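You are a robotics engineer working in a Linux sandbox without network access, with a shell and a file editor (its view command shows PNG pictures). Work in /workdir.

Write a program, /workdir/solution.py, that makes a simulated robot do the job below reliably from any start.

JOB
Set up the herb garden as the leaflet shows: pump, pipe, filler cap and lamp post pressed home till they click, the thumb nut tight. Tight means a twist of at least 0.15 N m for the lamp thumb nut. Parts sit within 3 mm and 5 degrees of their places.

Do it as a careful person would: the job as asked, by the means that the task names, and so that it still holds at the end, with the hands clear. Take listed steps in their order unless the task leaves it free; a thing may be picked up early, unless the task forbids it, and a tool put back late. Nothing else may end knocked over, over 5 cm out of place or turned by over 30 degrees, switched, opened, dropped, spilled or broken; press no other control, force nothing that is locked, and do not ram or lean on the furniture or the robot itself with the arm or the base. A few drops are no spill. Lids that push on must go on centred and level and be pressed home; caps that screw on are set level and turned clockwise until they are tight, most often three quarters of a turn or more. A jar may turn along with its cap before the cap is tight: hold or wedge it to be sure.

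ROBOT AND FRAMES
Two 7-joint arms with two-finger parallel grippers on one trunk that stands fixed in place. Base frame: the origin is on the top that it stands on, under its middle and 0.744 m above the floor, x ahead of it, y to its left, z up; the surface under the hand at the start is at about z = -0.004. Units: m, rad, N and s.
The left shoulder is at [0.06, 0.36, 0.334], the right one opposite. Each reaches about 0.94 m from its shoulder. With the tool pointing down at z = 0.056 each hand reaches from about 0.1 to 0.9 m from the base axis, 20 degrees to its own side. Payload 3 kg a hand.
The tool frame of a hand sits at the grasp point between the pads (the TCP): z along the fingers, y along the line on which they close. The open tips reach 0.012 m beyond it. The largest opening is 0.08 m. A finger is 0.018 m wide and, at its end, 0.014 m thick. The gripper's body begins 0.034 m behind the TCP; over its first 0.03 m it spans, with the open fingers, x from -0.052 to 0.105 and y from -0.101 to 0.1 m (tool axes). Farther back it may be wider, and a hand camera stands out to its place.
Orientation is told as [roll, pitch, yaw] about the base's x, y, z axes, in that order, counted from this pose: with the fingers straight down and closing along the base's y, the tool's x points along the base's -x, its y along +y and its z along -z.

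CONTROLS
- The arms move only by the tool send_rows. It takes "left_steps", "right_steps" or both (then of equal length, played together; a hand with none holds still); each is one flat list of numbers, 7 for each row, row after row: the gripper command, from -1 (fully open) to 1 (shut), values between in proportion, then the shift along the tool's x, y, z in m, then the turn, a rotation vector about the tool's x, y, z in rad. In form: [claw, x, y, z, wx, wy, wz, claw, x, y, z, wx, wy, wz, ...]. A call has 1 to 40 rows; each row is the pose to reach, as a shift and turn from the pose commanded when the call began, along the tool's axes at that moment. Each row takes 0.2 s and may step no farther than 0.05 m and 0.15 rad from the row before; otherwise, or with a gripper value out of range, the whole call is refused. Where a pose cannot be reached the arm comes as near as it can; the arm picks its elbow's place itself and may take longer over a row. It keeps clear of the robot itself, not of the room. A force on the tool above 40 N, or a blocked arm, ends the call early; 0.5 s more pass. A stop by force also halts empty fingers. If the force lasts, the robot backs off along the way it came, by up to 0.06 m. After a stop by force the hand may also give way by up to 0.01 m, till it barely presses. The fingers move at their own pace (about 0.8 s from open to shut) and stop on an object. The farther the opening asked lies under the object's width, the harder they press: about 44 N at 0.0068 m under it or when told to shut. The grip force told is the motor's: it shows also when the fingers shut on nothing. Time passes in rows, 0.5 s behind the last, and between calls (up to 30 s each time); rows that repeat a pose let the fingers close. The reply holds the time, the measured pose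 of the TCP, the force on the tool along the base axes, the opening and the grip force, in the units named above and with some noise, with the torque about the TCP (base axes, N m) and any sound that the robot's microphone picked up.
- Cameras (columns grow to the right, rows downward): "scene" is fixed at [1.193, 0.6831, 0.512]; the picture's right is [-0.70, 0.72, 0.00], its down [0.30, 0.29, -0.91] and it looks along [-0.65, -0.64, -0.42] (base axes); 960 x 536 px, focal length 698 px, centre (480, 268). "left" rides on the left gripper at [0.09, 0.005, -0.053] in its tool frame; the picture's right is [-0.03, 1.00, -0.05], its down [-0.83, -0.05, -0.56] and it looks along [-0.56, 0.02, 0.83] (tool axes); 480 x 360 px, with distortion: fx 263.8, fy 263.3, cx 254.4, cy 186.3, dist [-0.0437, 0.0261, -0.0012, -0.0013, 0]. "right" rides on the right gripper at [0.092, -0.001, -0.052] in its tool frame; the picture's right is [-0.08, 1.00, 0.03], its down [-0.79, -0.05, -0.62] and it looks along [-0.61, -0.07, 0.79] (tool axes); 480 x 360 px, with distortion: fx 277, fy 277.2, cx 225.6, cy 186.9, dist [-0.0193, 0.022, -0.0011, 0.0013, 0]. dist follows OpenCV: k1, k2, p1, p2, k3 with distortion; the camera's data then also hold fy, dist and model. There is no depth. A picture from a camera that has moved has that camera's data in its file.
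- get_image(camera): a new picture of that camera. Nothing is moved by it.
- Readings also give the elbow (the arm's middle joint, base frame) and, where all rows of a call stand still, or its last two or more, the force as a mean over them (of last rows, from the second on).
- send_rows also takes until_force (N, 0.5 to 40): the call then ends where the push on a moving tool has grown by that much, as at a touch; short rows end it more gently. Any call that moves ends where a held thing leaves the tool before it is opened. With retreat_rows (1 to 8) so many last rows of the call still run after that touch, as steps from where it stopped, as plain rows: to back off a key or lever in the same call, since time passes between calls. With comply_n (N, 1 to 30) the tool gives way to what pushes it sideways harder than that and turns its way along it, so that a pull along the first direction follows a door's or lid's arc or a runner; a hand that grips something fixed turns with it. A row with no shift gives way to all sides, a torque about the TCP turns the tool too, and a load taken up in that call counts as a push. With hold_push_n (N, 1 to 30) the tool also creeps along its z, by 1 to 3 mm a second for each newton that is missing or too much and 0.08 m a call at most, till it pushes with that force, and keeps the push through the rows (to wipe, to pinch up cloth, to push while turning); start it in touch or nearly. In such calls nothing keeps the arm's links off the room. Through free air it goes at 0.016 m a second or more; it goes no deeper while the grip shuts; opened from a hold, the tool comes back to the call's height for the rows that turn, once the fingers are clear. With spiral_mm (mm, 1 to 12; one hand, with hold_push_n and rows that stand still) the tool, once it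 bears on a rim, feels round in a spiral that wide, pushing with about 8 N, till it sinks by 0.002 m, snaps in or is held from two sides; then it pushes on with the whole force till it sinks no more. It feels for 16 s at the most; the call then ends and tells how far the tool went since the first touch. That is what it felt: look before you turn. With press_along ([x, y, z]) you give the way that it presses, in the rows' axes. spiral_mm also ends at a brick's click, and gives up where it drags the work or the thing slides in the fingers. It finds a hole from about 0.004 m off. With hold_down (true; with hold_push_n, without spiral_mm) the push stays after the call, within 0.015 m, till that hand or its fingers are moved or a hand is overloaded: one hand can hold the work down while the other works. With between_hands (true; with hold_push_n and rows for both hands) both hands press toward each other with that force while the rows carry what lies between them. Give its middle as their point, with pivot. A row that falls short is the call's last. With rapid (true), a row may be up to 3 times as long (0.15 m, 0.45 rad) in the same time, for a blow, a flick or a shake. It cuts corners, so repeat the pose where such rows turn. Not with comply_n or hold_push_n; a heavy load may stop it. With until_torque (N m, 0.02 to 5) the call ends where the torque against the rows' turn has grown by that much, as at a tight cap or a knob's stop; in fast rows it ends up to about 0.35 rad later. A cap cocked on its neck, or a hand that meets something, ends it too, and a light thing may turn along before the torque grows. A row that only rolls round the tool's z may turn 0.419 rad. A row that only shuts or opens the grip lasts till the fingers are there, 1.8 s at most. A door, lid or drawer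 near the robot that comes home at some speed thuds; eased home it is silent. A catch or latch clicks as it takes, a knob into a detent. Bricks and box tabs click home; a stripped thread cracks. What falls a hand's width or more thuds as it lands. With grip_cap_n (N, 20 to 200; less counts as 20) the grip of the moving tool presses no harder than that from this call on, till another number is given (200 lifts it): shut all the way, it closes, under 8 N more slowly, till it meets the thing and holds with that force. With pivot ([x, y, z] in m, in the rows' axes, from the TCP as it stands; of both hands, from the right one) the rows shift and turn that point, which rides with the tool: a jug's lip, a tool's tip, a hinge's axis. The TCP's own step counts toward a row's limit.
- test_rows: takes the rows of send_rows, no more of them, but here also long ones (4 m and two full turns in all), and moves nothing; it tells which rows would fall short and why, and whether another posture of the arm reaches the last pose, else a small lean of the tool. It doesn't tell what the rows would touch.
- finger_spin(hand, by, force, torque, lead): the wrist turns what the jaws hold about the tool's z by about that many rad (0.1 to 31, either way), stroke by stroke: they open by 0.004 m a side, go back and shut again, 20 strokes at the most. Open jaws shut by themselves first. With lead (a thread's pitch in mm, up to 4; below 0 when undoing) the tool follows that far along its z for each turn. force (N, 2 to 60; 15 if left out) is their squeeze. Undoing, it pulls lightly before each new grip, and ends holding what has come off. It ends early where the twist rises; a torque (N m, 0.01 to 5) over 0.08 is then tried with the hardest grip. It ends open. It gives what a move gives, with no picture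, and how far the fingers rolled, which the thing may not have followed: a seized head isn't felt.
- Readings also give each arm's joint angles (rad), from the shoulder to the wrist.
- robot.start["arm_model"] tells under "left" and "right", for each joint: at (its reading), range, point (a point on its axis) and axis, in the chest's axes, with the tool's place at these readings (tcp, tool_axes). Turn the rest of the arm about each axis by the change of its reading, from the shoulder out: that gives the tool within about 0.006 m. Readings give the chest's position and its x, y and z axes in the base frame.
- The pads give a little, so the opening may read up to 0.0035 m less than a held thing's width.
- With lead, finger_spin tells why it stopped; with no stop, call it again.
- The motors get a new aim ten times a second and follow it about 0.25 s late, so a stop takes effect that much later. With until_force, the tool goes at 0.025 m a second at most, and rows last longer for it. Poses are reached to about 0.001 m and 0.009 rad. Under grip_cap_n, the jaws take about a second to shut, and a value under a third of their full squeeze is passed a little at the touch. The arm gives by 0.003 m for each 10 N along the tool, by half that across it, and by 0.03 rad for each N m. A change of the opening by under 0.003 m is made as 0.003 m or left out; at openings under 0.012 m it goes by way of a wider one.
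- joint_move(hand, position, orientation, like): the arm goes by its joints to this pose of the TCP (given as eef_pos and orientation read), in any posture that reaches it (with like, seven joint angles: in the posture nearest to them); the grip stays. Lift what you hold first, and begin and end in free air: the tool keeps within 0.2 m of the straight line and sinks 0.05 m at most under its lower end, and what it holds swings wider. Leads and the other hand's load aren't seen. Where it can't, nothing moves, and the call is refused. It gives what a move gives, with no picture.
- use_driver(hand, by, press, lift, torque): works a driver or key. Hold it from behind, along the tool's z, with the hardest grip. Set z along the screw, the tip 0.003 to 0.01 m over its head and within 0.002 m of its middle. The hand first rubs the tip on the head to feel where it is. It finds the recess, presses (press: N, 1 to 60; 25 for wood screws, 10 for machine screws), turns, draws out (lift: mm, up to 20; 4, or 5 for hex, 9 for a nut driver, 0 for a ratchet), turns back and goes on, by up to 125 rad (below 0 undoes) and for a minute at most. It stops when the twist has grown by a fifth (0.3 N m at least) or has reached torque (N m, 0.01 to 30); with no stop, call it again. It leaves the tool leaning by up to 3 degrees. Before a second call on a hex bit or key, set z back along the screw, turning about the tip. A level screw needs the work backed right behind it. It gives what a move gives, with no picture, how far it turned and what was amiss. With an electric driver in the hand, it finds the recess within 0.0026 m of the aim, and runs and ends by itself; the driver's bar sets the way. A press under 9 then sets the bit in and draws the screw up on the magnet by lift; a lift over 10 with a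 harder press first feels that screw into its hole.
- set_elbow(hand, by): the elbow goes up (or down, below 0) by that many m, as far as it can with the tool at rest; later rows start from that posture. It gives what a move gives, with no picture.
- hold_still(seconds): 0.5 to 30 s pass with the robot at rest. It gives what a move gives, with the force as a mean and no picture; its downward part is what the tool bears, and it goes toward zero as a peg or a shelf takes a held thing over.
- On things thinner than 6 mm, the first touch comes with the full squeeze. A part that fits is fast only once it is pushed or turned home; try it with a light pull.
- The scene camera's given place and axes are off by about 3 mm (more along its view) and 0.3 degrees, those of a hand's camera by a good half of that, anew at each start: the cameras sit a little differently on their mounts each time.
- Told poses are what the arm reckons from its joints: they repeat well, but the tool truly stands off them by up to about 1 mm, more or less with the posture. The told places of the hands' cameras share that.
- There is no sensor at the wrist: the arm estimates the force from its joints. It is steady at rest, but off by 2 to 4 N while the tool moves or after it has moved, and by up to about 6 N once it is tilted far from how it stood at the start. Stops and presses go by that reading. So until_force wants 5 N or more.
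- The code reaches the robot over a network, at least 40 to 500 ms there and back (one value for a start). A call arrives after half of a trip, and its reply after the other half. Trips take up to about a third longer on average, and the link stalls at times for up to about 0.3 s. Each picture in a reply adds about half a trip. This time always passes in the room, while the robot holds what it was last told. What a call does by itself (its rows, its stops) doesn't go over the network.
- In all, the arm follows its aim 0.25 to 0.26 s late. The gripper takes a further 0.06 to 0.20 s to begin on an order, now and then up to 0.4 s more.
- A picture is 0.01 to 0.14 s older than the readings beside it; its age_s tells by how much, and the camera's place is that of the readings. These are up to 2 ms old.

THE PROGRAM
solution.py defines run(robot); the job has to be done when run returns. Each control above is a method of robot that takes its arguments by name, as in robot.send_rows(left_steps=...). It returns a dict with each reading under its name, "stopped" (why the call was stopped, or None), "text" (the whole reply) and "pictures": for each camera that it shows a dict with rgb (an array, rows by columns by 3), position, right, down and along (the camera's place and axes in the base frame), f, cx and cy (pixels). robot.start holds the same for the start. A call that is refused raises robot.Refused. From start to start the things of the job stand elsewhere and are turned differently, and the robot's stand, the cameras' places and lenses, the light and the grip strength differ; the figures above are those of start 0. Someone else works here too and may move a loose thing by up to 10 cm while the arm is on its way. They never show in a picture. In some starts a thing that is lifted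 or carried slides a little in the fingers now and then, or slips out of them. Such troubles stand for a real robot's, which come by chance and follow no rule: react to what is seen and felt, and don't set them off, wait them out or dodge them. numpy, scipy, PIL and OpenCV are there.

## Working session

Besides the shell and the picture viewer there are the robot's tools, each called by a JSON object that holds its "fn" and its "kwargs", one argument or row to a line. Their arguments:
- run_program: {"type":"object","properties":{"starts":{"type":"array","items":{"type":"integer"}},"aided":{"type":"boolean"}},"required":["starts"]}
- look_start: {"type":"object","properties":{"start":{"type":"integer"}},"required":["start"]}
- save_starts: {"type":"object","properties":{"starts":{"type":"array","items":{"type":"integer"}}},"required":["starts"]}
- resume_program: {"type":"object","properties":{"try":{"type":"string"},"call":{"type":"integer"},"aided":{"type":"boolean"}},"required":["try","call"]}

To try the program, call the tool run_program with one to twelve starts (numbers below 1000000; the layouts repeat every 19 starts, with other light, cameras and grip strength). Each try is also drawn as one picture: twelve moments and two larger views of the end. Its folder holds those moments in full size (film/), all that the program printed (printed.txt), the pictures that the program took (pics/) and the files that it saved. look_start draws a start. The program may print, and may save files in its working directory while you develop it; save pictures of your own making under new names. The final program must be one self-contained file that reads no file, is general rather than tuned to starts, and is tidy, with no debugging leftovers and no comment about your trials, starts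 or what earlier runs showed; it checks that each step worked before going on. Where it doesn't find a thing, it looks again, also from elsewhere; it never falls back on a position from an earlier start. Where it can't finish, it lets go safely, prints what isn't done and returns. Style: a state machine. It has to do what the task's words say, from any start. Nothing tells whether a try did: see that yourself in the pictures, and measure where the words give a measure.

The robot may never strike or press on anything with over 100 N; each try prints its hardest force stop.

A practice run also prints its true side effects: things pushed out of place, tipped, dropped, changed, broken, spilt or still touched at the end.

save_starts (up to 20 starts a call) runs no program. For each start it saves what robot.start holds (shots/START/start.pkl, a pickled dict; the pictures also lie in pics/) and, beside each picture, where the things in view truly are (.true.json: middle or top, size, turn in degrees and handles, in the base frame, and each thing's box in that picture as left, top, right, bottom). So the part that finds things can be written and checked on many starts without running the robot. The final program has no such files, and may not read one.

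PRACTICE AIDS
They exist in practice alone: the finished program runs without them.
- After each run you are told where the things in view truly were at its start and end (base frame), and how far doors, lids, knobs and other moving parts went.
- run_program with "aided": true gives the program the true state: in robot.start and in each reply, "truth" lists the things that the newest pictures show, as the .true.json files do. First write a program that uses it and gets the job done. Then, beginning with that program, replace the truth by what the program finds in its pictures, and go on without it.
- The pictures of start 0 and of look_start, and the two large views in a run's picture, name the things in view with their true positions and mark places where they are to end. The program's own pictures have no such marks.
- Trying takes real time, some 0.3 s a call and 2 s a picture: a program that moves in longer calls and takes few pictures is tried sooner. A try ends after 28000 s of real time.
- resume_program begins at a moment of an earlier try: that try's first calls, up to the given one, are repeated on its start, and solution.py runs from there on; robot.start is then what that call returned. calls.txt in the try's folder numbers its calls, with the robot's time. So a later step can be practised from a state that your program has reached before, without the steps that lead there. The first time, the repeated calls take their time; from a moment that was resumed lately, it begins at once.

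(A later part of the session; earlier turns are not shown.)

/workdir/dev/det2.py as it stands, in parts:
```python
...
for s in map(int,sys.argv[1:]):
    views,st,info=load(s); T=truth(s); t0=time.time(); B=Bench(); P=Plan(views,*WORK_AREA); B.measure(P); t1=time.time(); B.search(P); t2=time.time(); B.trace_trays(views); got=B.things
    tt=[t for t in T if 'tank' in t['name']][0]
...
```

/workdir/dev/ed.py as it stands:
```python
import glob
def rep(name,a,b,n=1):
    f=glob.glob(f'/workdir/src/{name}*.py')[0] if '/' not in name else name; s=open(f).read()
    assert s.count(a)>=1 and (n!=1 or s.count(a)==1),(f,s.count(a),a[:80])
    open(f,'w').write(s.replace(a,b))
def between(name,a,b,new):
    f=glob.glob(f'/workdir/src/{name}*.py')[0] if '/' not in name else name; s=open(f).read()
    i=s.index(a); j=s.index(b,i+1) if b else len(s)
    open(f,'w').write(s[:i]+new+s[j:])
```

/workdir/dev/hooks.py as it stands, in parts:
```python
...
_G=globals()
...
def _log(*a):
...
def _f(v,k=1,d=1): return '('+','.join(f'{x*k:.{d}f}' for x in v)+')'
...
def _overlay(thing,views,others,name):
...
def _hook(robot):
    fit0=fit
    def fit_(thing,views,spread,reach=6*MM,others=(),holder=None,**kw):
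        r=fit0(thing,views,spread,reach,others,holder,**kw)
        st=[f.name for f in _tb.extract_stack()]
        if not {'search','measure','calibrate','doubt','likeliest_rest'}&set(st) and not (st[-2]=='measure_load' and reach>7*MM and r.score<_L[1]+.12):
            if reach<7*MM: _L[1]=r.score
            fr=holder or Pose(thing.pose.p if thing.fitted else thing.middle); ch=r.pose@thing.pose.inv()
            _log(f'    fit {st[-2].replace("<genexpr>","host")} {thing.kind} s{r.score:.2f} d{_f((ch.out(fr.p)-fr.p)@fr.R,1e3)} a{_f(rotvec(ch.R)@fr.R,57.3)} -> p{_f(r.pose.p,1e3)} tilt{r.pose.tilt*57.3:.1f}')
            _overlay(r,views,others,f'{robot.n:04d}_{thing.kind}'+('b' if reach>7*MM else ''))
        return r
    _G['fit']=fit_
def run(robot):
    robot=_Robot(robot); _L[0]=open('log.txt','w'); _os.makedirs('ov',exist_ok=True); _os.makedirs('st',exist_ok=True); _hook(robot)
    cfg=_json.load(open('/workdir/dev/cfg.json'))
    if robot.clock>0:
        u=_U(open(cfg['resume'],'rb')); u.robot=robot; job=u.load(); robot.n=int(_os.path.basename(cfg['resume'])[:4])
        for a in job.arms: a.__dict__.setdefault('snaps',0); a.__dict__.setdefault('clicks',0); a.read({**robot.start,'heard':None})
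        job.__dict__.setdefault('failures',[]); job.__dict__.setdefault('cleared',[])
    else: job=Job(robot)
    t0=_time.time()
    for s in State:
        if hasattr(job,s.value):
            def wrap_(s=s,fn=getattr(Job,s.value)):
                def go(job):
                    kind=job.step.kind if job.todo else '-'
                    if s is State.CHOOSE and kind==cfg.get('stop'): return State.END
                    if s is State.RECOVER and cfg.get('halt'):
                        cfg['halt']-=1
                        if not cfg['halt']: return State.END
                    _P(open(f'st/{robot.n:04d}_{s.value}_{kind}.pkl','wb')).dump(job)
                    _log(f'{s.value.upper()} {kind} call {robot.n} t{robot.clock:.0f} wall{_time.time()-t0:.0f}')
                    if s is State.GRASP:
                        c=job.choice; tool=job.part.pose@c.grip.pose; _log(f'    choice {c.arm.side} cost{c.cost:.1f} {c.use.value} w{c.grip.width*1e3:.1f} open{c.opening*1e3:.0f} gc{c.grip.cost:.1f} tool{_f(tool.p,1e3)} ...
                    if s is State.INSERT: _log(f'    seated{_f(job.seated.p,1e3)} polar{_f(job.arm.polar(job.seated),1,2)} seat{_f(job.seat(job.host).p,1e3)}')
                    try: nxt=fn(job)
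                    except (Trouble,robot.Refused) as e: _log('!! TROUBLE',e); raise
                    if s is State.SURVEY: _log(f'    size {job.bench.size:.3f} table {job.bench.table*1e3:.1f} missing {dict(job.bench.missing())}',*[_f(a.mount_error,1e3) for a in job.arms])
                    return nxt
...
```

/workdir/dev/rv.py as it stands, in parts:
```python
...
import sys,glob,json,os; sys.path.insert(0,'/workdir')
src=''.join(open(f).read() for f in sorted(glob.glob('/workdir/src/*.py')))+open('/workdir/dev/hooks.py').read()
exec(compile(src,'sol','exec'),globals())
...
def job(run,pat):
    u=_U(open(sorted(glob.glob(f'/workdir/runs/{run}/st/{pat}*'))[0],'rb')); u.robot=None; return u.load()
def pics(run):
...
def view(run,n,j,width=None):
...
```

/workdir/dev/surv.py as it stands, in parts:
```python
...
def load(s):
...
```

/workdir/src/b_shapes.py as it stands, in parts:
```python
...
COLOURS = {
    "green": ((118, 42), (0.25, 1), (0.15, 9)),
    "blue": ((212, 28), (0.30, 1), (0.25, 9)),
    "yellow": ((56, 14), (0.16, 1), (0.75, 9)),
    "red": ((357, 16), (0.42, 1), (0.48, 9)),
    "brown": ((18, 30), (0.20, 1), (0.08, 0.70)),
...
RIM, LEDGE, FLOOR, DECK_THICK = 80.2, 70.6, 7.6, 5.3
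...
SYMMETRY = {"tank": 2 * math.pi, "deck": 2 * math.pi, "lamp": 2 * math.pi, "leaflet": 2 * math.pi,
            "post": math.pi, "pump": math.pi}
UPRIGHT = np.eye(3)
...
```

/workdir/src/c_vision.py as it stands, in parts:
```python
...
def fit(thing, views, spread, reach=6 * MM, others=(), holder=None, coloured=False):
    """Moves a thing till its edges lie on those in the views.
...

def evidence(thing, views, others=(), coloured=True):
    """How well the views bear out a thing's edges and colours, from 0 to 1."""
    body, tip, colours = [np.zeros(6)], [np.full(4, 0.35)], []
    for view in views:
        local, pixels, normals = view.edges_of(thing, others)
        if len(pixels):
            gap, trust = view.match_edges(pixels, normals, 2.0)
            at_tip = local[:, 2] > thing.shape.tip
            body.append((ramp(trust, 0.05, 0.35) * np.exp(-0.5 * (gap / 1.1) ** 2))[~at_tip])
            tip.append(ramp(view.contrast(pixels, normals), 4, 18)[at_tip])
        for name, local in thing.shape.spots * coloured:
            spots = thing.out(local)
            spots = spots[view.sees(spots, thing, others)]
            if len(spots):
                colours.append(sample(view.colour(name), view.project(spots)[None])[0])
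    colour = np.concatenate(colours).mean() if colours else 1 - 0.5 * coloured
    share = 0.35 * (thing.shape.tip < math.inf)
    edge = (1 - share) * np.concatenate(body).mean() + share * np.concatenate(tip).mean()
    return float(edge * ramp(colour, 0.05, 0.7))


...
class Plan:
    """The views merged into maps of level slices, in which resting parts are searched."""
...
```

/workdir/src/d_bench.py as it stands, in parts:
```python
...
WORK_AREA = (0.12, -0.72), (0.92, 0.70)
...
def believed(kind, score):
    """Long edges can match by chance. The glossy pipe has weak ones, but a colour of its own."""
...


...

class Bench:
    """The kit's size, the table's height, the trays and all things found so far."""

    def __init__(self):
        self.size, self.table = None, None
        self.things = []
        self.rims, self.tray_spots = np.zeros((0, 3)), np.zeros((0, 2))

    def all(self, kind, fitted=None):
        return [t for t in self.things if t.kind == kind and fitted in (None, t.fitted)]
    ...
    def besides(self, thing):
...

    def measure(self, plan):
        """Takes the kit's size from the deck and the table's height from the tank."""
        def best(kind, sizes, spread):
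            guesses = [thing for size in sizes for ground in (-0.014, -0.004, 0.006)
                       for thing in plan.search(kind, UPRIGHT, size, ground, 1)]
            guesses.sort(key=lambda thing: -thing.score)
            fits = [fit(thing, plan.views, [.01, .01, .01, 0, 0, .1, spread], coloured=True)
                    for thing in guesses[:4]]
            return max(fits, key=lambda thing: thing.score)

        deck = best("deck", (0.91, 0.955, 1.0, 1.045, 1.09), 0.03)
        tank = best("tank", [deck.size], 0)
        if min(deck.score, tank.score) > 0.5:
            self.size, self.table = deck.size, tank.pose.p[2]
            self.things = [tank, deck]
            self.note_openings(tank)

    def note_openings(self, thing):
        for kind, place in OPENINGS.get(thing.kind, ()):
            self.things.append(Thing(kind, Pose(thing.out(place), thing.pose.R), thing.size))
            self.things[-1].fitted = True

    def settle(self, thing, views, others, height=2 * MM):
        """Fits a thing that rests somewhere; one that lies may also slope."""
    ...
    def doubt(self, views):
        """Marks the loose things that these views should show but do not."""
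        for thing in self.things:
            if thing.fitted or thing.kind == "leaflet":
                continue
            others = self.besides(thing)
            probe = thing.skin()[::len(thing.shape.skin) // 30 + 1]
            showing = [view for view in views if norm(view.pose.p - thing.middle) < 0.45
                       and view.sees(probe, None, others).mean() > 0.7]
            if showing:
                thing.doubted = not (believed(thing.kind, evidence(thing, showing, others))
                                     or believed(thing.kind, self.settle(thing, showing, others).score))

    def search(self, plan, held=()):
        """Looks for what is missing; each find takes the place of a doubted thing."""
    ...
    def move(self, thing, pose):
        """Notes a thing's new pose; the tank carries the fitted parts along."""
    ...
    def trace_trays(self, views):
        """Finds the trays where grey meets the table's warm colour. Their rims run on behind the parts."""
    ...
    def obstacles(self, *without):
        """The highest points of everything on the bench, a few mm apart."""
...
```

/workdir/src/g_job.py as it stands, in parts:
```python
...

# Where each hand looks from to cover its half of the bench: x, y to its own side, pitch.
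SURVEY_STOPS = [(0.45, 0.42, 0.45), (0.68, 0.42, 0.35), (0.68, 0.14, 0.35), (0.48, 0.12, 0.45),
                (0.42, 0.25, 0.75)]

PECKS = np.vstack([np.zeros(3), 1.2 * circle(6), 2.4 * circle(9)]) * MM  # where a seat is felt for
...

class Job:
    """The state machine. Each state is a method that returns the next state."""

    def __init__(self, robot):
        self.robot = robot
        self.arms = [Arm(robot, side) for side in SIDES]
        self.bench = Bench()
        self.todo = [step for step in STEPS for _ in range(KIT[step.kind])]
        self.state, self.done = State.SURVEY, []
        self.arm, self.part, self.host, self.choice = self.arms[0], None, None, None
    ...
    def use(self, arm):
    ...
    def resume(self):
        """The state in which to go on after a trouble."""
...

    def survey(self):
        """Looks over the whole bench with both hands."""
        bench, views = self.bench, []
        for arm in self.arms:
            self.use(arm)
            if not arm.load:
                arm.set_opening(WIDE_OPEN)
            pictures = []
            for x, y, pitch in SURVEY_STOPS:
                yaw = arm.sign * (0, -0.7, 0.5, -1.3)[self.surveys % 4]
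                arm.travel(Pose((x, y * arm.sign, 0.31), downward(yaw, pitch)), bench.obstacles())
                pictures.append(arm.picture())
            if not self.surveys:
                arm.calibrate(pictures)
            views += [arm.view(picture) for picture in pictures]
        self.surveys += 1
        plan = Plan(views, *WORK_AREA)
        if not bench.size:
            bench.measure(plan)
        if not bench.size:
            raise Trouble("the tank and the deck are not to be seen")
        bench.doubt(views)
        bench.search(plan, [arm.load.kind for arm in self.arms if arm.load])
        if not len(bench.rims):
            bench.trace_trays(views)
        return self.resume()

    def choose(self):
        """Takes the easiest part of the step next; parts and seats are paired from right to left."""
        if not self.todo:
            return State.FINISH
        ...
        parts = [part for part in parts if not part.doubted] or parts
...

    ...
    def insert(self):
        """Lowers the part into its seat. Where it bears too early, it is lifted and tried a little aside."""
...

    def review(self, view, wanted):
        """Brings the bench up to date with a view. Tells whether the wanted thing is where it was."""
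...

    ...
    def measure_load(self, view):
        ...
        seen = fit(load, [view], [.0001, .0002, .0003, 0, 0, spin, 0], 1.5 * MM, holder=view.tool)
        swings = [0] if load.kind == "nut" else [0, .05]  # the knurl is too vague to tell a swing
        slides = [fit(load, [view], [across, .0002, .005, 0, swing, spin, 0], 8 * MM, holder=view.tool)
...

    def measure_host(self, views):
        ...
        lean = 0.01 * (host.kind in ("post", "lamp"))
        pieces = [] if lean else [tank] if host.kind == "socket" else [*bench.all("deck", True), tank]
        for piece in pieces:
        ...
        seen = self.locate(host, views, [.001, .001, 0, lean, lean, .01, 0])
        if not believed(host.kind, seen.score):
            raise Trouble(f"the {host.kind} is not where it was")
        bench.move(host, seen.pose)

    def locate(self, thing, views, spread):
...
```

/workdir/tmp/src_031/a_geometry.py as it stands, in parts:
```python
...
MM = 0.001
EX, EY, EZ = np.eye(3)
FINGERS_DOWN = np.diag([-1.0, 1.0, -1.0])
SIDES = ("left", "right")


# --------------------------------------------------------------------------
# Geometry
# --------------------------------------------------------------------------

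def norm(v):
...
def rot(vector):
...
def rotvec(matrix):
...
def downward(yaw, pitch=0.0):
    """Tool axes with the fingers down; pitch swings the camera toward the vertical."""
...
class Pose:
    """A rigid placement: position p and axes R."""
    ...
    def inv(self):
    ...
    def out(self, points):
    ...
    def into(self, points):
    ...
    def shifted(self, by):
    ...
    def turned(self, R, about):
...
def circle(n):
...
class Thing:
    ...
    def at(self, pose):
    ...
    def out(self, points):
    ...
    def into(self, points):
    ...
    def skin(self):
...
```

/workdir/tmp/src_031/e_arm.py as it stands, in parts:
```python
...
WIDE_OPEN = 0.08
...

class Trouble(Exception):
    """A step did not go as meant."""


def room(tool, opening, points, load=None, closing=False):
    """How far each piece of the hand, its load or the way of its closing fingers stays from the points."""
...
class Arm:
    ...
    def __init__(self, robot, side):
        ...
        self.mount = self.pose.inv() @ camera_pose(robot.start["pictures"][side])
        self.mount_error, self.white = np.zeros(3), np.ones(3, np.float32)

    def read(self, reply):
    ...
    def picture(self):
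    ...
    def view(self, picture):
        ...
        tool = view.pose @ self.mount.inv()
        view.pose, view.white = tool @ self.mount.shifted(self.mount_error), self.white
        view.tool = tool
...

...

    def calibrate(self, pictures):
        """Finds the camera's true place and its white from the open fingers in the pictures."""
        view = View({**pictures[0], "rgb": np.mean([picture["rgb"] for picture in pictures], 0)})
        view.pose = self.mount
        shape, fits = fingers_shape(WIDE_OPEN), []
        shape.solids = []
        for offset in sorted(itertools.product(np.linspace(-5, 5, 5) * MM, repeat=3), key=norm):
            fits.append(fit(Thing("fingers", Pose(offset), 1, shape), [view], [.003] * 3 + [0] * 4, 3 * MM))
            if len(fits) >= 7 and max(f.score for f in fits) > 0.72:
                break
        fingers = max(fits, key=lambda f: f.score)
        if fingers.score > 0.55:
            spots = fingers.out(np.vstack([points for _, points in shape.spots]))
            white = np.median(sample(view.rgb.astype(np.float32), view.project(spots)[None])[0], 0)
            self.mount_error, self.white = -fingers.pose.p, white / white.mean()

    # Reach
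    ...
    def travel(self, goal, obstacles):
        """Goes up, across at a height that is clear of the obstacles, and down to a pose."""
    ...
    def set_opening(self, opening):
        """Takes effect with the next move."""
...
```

```bash
cd /workdir && cat > tmp/p.py <<'E'
import sys; sys.path.insert(0,'/workdir/dev')
from ed import *
rep('b','"green": ((118, 42), (0.25, 1)','"green": ((118, 42), (0.20, 1)')
rep('b','"red": ((357, 16), (0.42, 1)','"red": ((357, 16), (0.30, 1)')
rep('d','''                thing.doubted = not (believed(thing.kind, evidence(thing, showing, others))
                                     or believed(thing.kind, self.settle(thing, showing, others).score))
''','''                credit = 1 if thing.kind in SYMMETRY else 1.4  # a round thing hardly matches by chance
                thing.doubted = not (believed(thing.kind, evidence(thing, showing, others))
                                     or believed(thing.kind, credit * self.settle(thing, showing, others).score))
''')
# camera tilt
rep('e','''        self.mount_error, self.white = np.zeros(3), np.ones(3, np.float32)
''','''        self.true_mount, self.white = self.mount, np.ones(3, np.float32)
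''')
rep('e','tool @ self.mount.shifted(self.mount_error), self.white','tool @ self.true_mount, self.white')
rep('e','''            self.mount_error, self.white = -fingers.pose.p, white / white.mean()
''','''            self.true_mount, self.white = self.mount.shifted(-fingers.pose.p), white / white.mean()

    def calibrate_tilt(self, tank, pictures):
        """Tilts the camera about the fingers till two pictures from opposite sides agree on the tank."""
        views = [self.view(picture) for picture in pictures]
        first, second = (fit(tank, [view], [.003, .003, 0, 0, 0, .02, 0], 3 * MM) for view in views)
        error = (first.pose.p - second.pose.p) / 2 @ views[0].tool.R
        if min(first.score, second.score) > 0.6 and norm(error) < 3.5 * MM:
            rim = views[0].tool.into(tank.out(EZ * RIM))
            self.true_mount = self.true_mount.turned(between(rim + error, rim), np.zeros(3))
''')
rep('g','''# Where each hand looks from to cover its half of the bench: x, y to its own side, pitch.
SURVEY_STOPS = [(0.45, 0.42, 0.45), (0.68, 0.42, 0.35), (0.68, 0.14, 0.35), (0.48, 0.12, 0.45),
                (0.42, 0.25, 0.75)]
''','''# Where each hand looks from to cover its half of the bench: x, y to its own side, pitch.
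SURVEY_STOPS = [(0.45, 0.42, 0.45), (0.68, 0.42, 0.35), (0.68, 0.14, 0.35), (0.48, 0.12, 0.45),
                (0.42, 0.25, 0.75)]
''')
between('g','    def survey(self):','    def choose(self):','''    def survey(self):
        """Looks over the whole bench with both hands."""
        bench, pictures = self.bench, {arm: [] for arm in self.arms}
        for arm in self.arms:
            self.use(arm)
            if not arm.load:
                arm.set_opening(WIDE_OPEN)
            for x, y, pitch in SURVEY_STOPS:
                yaw = arm.sign * (0, -0.7, 0.5, -1.3)[self.surveys % 4]
                arm.travel(Pose((x, y * arm.sign, 0.31), downward(yaw, pitch)), bench.obstacles())
                pictures[arm].append(arm.picture())
        self.surveys += 1
        if not bench.size:
            self.calibrate(pictures)
        plan = merged(pictures)
        bench.doubt(plan.views)
        bench.search(plan, [arm.load.kind for arm in self.arms if arm.load])
        if not len(bench.rims):
            bench.trace_trays(plan.views)
        return self.resume()

''')
rep('g','''    def review(self, view, wanted):''','''    def calibrate(self, pictures):
        """Finds how the cameras truly sit, and with that the kit's size and the table's height."""
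        for arm in self.arms:
            arm.calibrate(pictures[arm])
        tank, _ = find_tank_and_deck(merged(pictures))
        for arm in reversed(self.arms):
            self.use(arm)
            for yaw in (0, math.pi):
                arm.travel(Pose((*tank.pose.p[:2], 0.31), downward(yaw)), tank.skin())
                pictures[arm].append(arm.picture())
            arm.calibrate_tilt(tank, pictures[arm][-2:])
        self.bench.set_up(*find_tank_and_deck(merged(pictures)))

    def review(self, view, wanted):''')
rep('g','''class Job:
''','''def merged(pictures):
    """The plan of the whole bench from the pictures of each arm."""
    return Plan([arm.view(picture) for arm in pictures for picture in pictures[arm]], *WORK_AREA)


class Job:
''')
between('d','    def measure(self, plan):','    def note_openings','''    def set_up(self, tank, deck):
        self.size, self.table = deck.size, tank.pose.p[2]
        self.things = [tank, deck]
        self.note_openings(tank)

''')
rep('d','''class Bench:
''','''def find_tank_and_deck(plan):
    """The deck tells the kit's size, and the tank the table's height."""
    def best(kind, sizes, spread):
        guesses = [thing for size in sizes for ground in (-0.014, -0.004, 0.006)
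                   for thing in plan.search(kind, UPRIGHT, size, ground, 1)]
        guesses.sort(key=lambda thing: -thing.score)
        return best_fit(guesses[:4], plan.views, [.01, .01, .01, 0, 0, .1, spread], coloured=True)

    deck = best("deck", (0.91, 0.955, 1.0, 1.045, 1.09), 0.03)
    tank = best("tank", [deck.size], 0)
    if min(deck.score, tank.score) < 0.5:
        raise Trouble("the tank and the deck are not to be seen")
    return tank, deck


class Bench:
''')
rep('e','''class Trouble(Exception):
    """A step did not go as meant."""


''','')
rep('a','''SIDES = ("left", "right")
''','''SIDES = ("left", "right")


class Trouble(Exception):
    """A step did not go as meant."""
''')
rep('c','''def evidence(''','''def best_fit(guesses, *how, **options):
    return max((fit(guess, *how, **options) for guess in guesses), key=lambda thing: thing.score)


def evidence(''')
rep('g','''        swings = [0] if''','''        if load.kind == "post":  # it swings in the fingers, which shows at its far foot
            swung = [load.at(load.pose.turned(rot(view.tool.R[:, 1] * angle), view.tool.p))
                     for angle in np.linspace(-0.075, 0.075, 7)]
            seen = best_fit(swung, [view], [.0005, .0002, .0005, .005, .02, .003, 0], 4 * MM, holder=view.tool)
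        swings = [0] if''')
between('g','        pieces = [] if lean','        if not believed(host.kind, seen.score):\n            raise','''        for piece in [] if lean or host.kind == "socket" else [*bench.all("deck", True), tank]:
            height = 0 if bench.all("pot", True) else 0.0005  # the pots hide the holes that tell it
            seen = self.locate(piece, views, [.003, .003, height, 0, 0, .02, 0])
            if believed(piece.kind, seen.score):
                bench.move(tank, seen.pose @ piece.pose.inv() @ tank.pose)
                break
        if host.kind == "socket":  # its inner and outer edges are easily taken for each other
            guesses = [host.at(host.pose @ Pose(aside)) for aside in (np.zeros(3), *circle(4) * 4 * MM)]
            seen = best_fit(guesses, views, [.003, .003, 0, 0, 0, .01, 0], 3 * MM, bench.besides(host))
        else:
            seen = self.locate(host, views, [.001, .001, 0, lean, lean, .01, 0])
''')
rep('/workdir/dev/hooks.py',"*[_f(a.mount_error,1e3) for a in job.arms]","*[_f(a.true_mount.p-a.mount.p,1e3)+_f(rotvec(a.mount.R.T@a.true_mount.R),57.3,2) for a in job.arms]")
rep('/workdir/dev/hooks.py',"{'search','measure','calibrate','doubt','likeliest_rest'}&set(st)","({'search','find_tank_and_deck','calibrate','doubt','likeliest_rest','best_fit'}&set(st) and 'calibrate_tilt' not in st)")
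rep('/workdir/dev/hooks.py',"    _G['fit']=fit_\n","""    _G['fit']=fit_
    best0=best_fit
    def best_(guesses,views,spread,reach=6*MM,others=(),**kw):
        r=best0(guesses,views,spread,reach,others,**kw)
        _log(f'    fit best {r.kind} s{r.score:.2f} d{_f(r.pose.p-np.mean([g.pose.p for g in guesses],0),1e3)} -> p{_f(r.pose.p,1e3)} tilt{r.pose.tilt*57.3:.1f}'); _overlay(r,views,others,f'{robot.n:04d}_{r.kind}')
        return r
    _G['best_fit']=best_
""")
rep('/workdir/dev/rv.py',"u.robot=None; return u.load()","""u.robot=None; j=u.load()
    for a in j.arms:
        if 'mount_error' in a.__dict__: a.true_mount=a.mount.shifted(a.mount_error)
    return j""")
E
dev/py tmp/p.py; grep -n "mount_error\|\.measure(" -r dev/*.py src | cut -c1-150; sed -i 's/B.measure(P)/B.set_up(*find_tank_and_deck(P))/' dev/det2.py;  dev/py dev/det2.py 14 4
```

```text
dev/camerr.py:25:    print(r[4:],side,len(o),'t',x[:3]*1e3,'deg',x[3:]*57.3,'rms',np.std(res(0*x)).round(2),np.std(res(x)).round(2),'cal',arm.mount_er
dev/det2.py:4:    views,st,info=load(s); T=truth(s); t0=time.time(); B=Bench(); P=Plan(views,*WORK_AREA); B.measure(P); t1=time.time(); B.search(P); t
dev/rv.py:11:        if 'mount_error' in a.__dict__: a.true_mount=a.mount.shifted(a.mount_error)
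== 14 10+14+0s size 1.041/1.043 table -0.0034/-0.003 max [0.8 3.6 2.1] {} tank:75/0.00 bay:0/0.00 socket:0/0.00 post:83/1.57 pump:79/1.58 pipe:61/1.69 plug:43/0.00
== 4 11+14+0s size 0.927/0.929 table -0.0064/-0.006 max [0.7 0.8 2.6] {} tank:84/0.00 bay:0/0.00 socket:0/0.00 post:84/1.57 pump:75/0.00 pipe:26/1.68
```

```bash
cd /workdir && wc -l src/*.py && cat dev/build.sh && ls
```

```text
  276 src/a_geometry.py
  219 src/b_shapes.py
  288 src/c_vision.py
  195 src/d_bench.py
  287 src/e_arm.py
  100 src/f_grips.py
  557 src/g_job.py
 1922 total
#!/bin/bash
# usage: dev/build.sh '{"stop":"pot","halt":1,"resume":"..."}'  |  dev/build.sh final
cd /workdir
if [ "$1" = final ]; then cat src/*.py > solution.py; else echo "${1:-{\}}" > dev/cfg.json; cat src/*.py dev/hooks.py > solution.py; fi
python3 -c "import solution" && wc -l solution.py; rm -rf __pycache__
dev
pics
runs
shots
solution.py
src
start0
tmp
```

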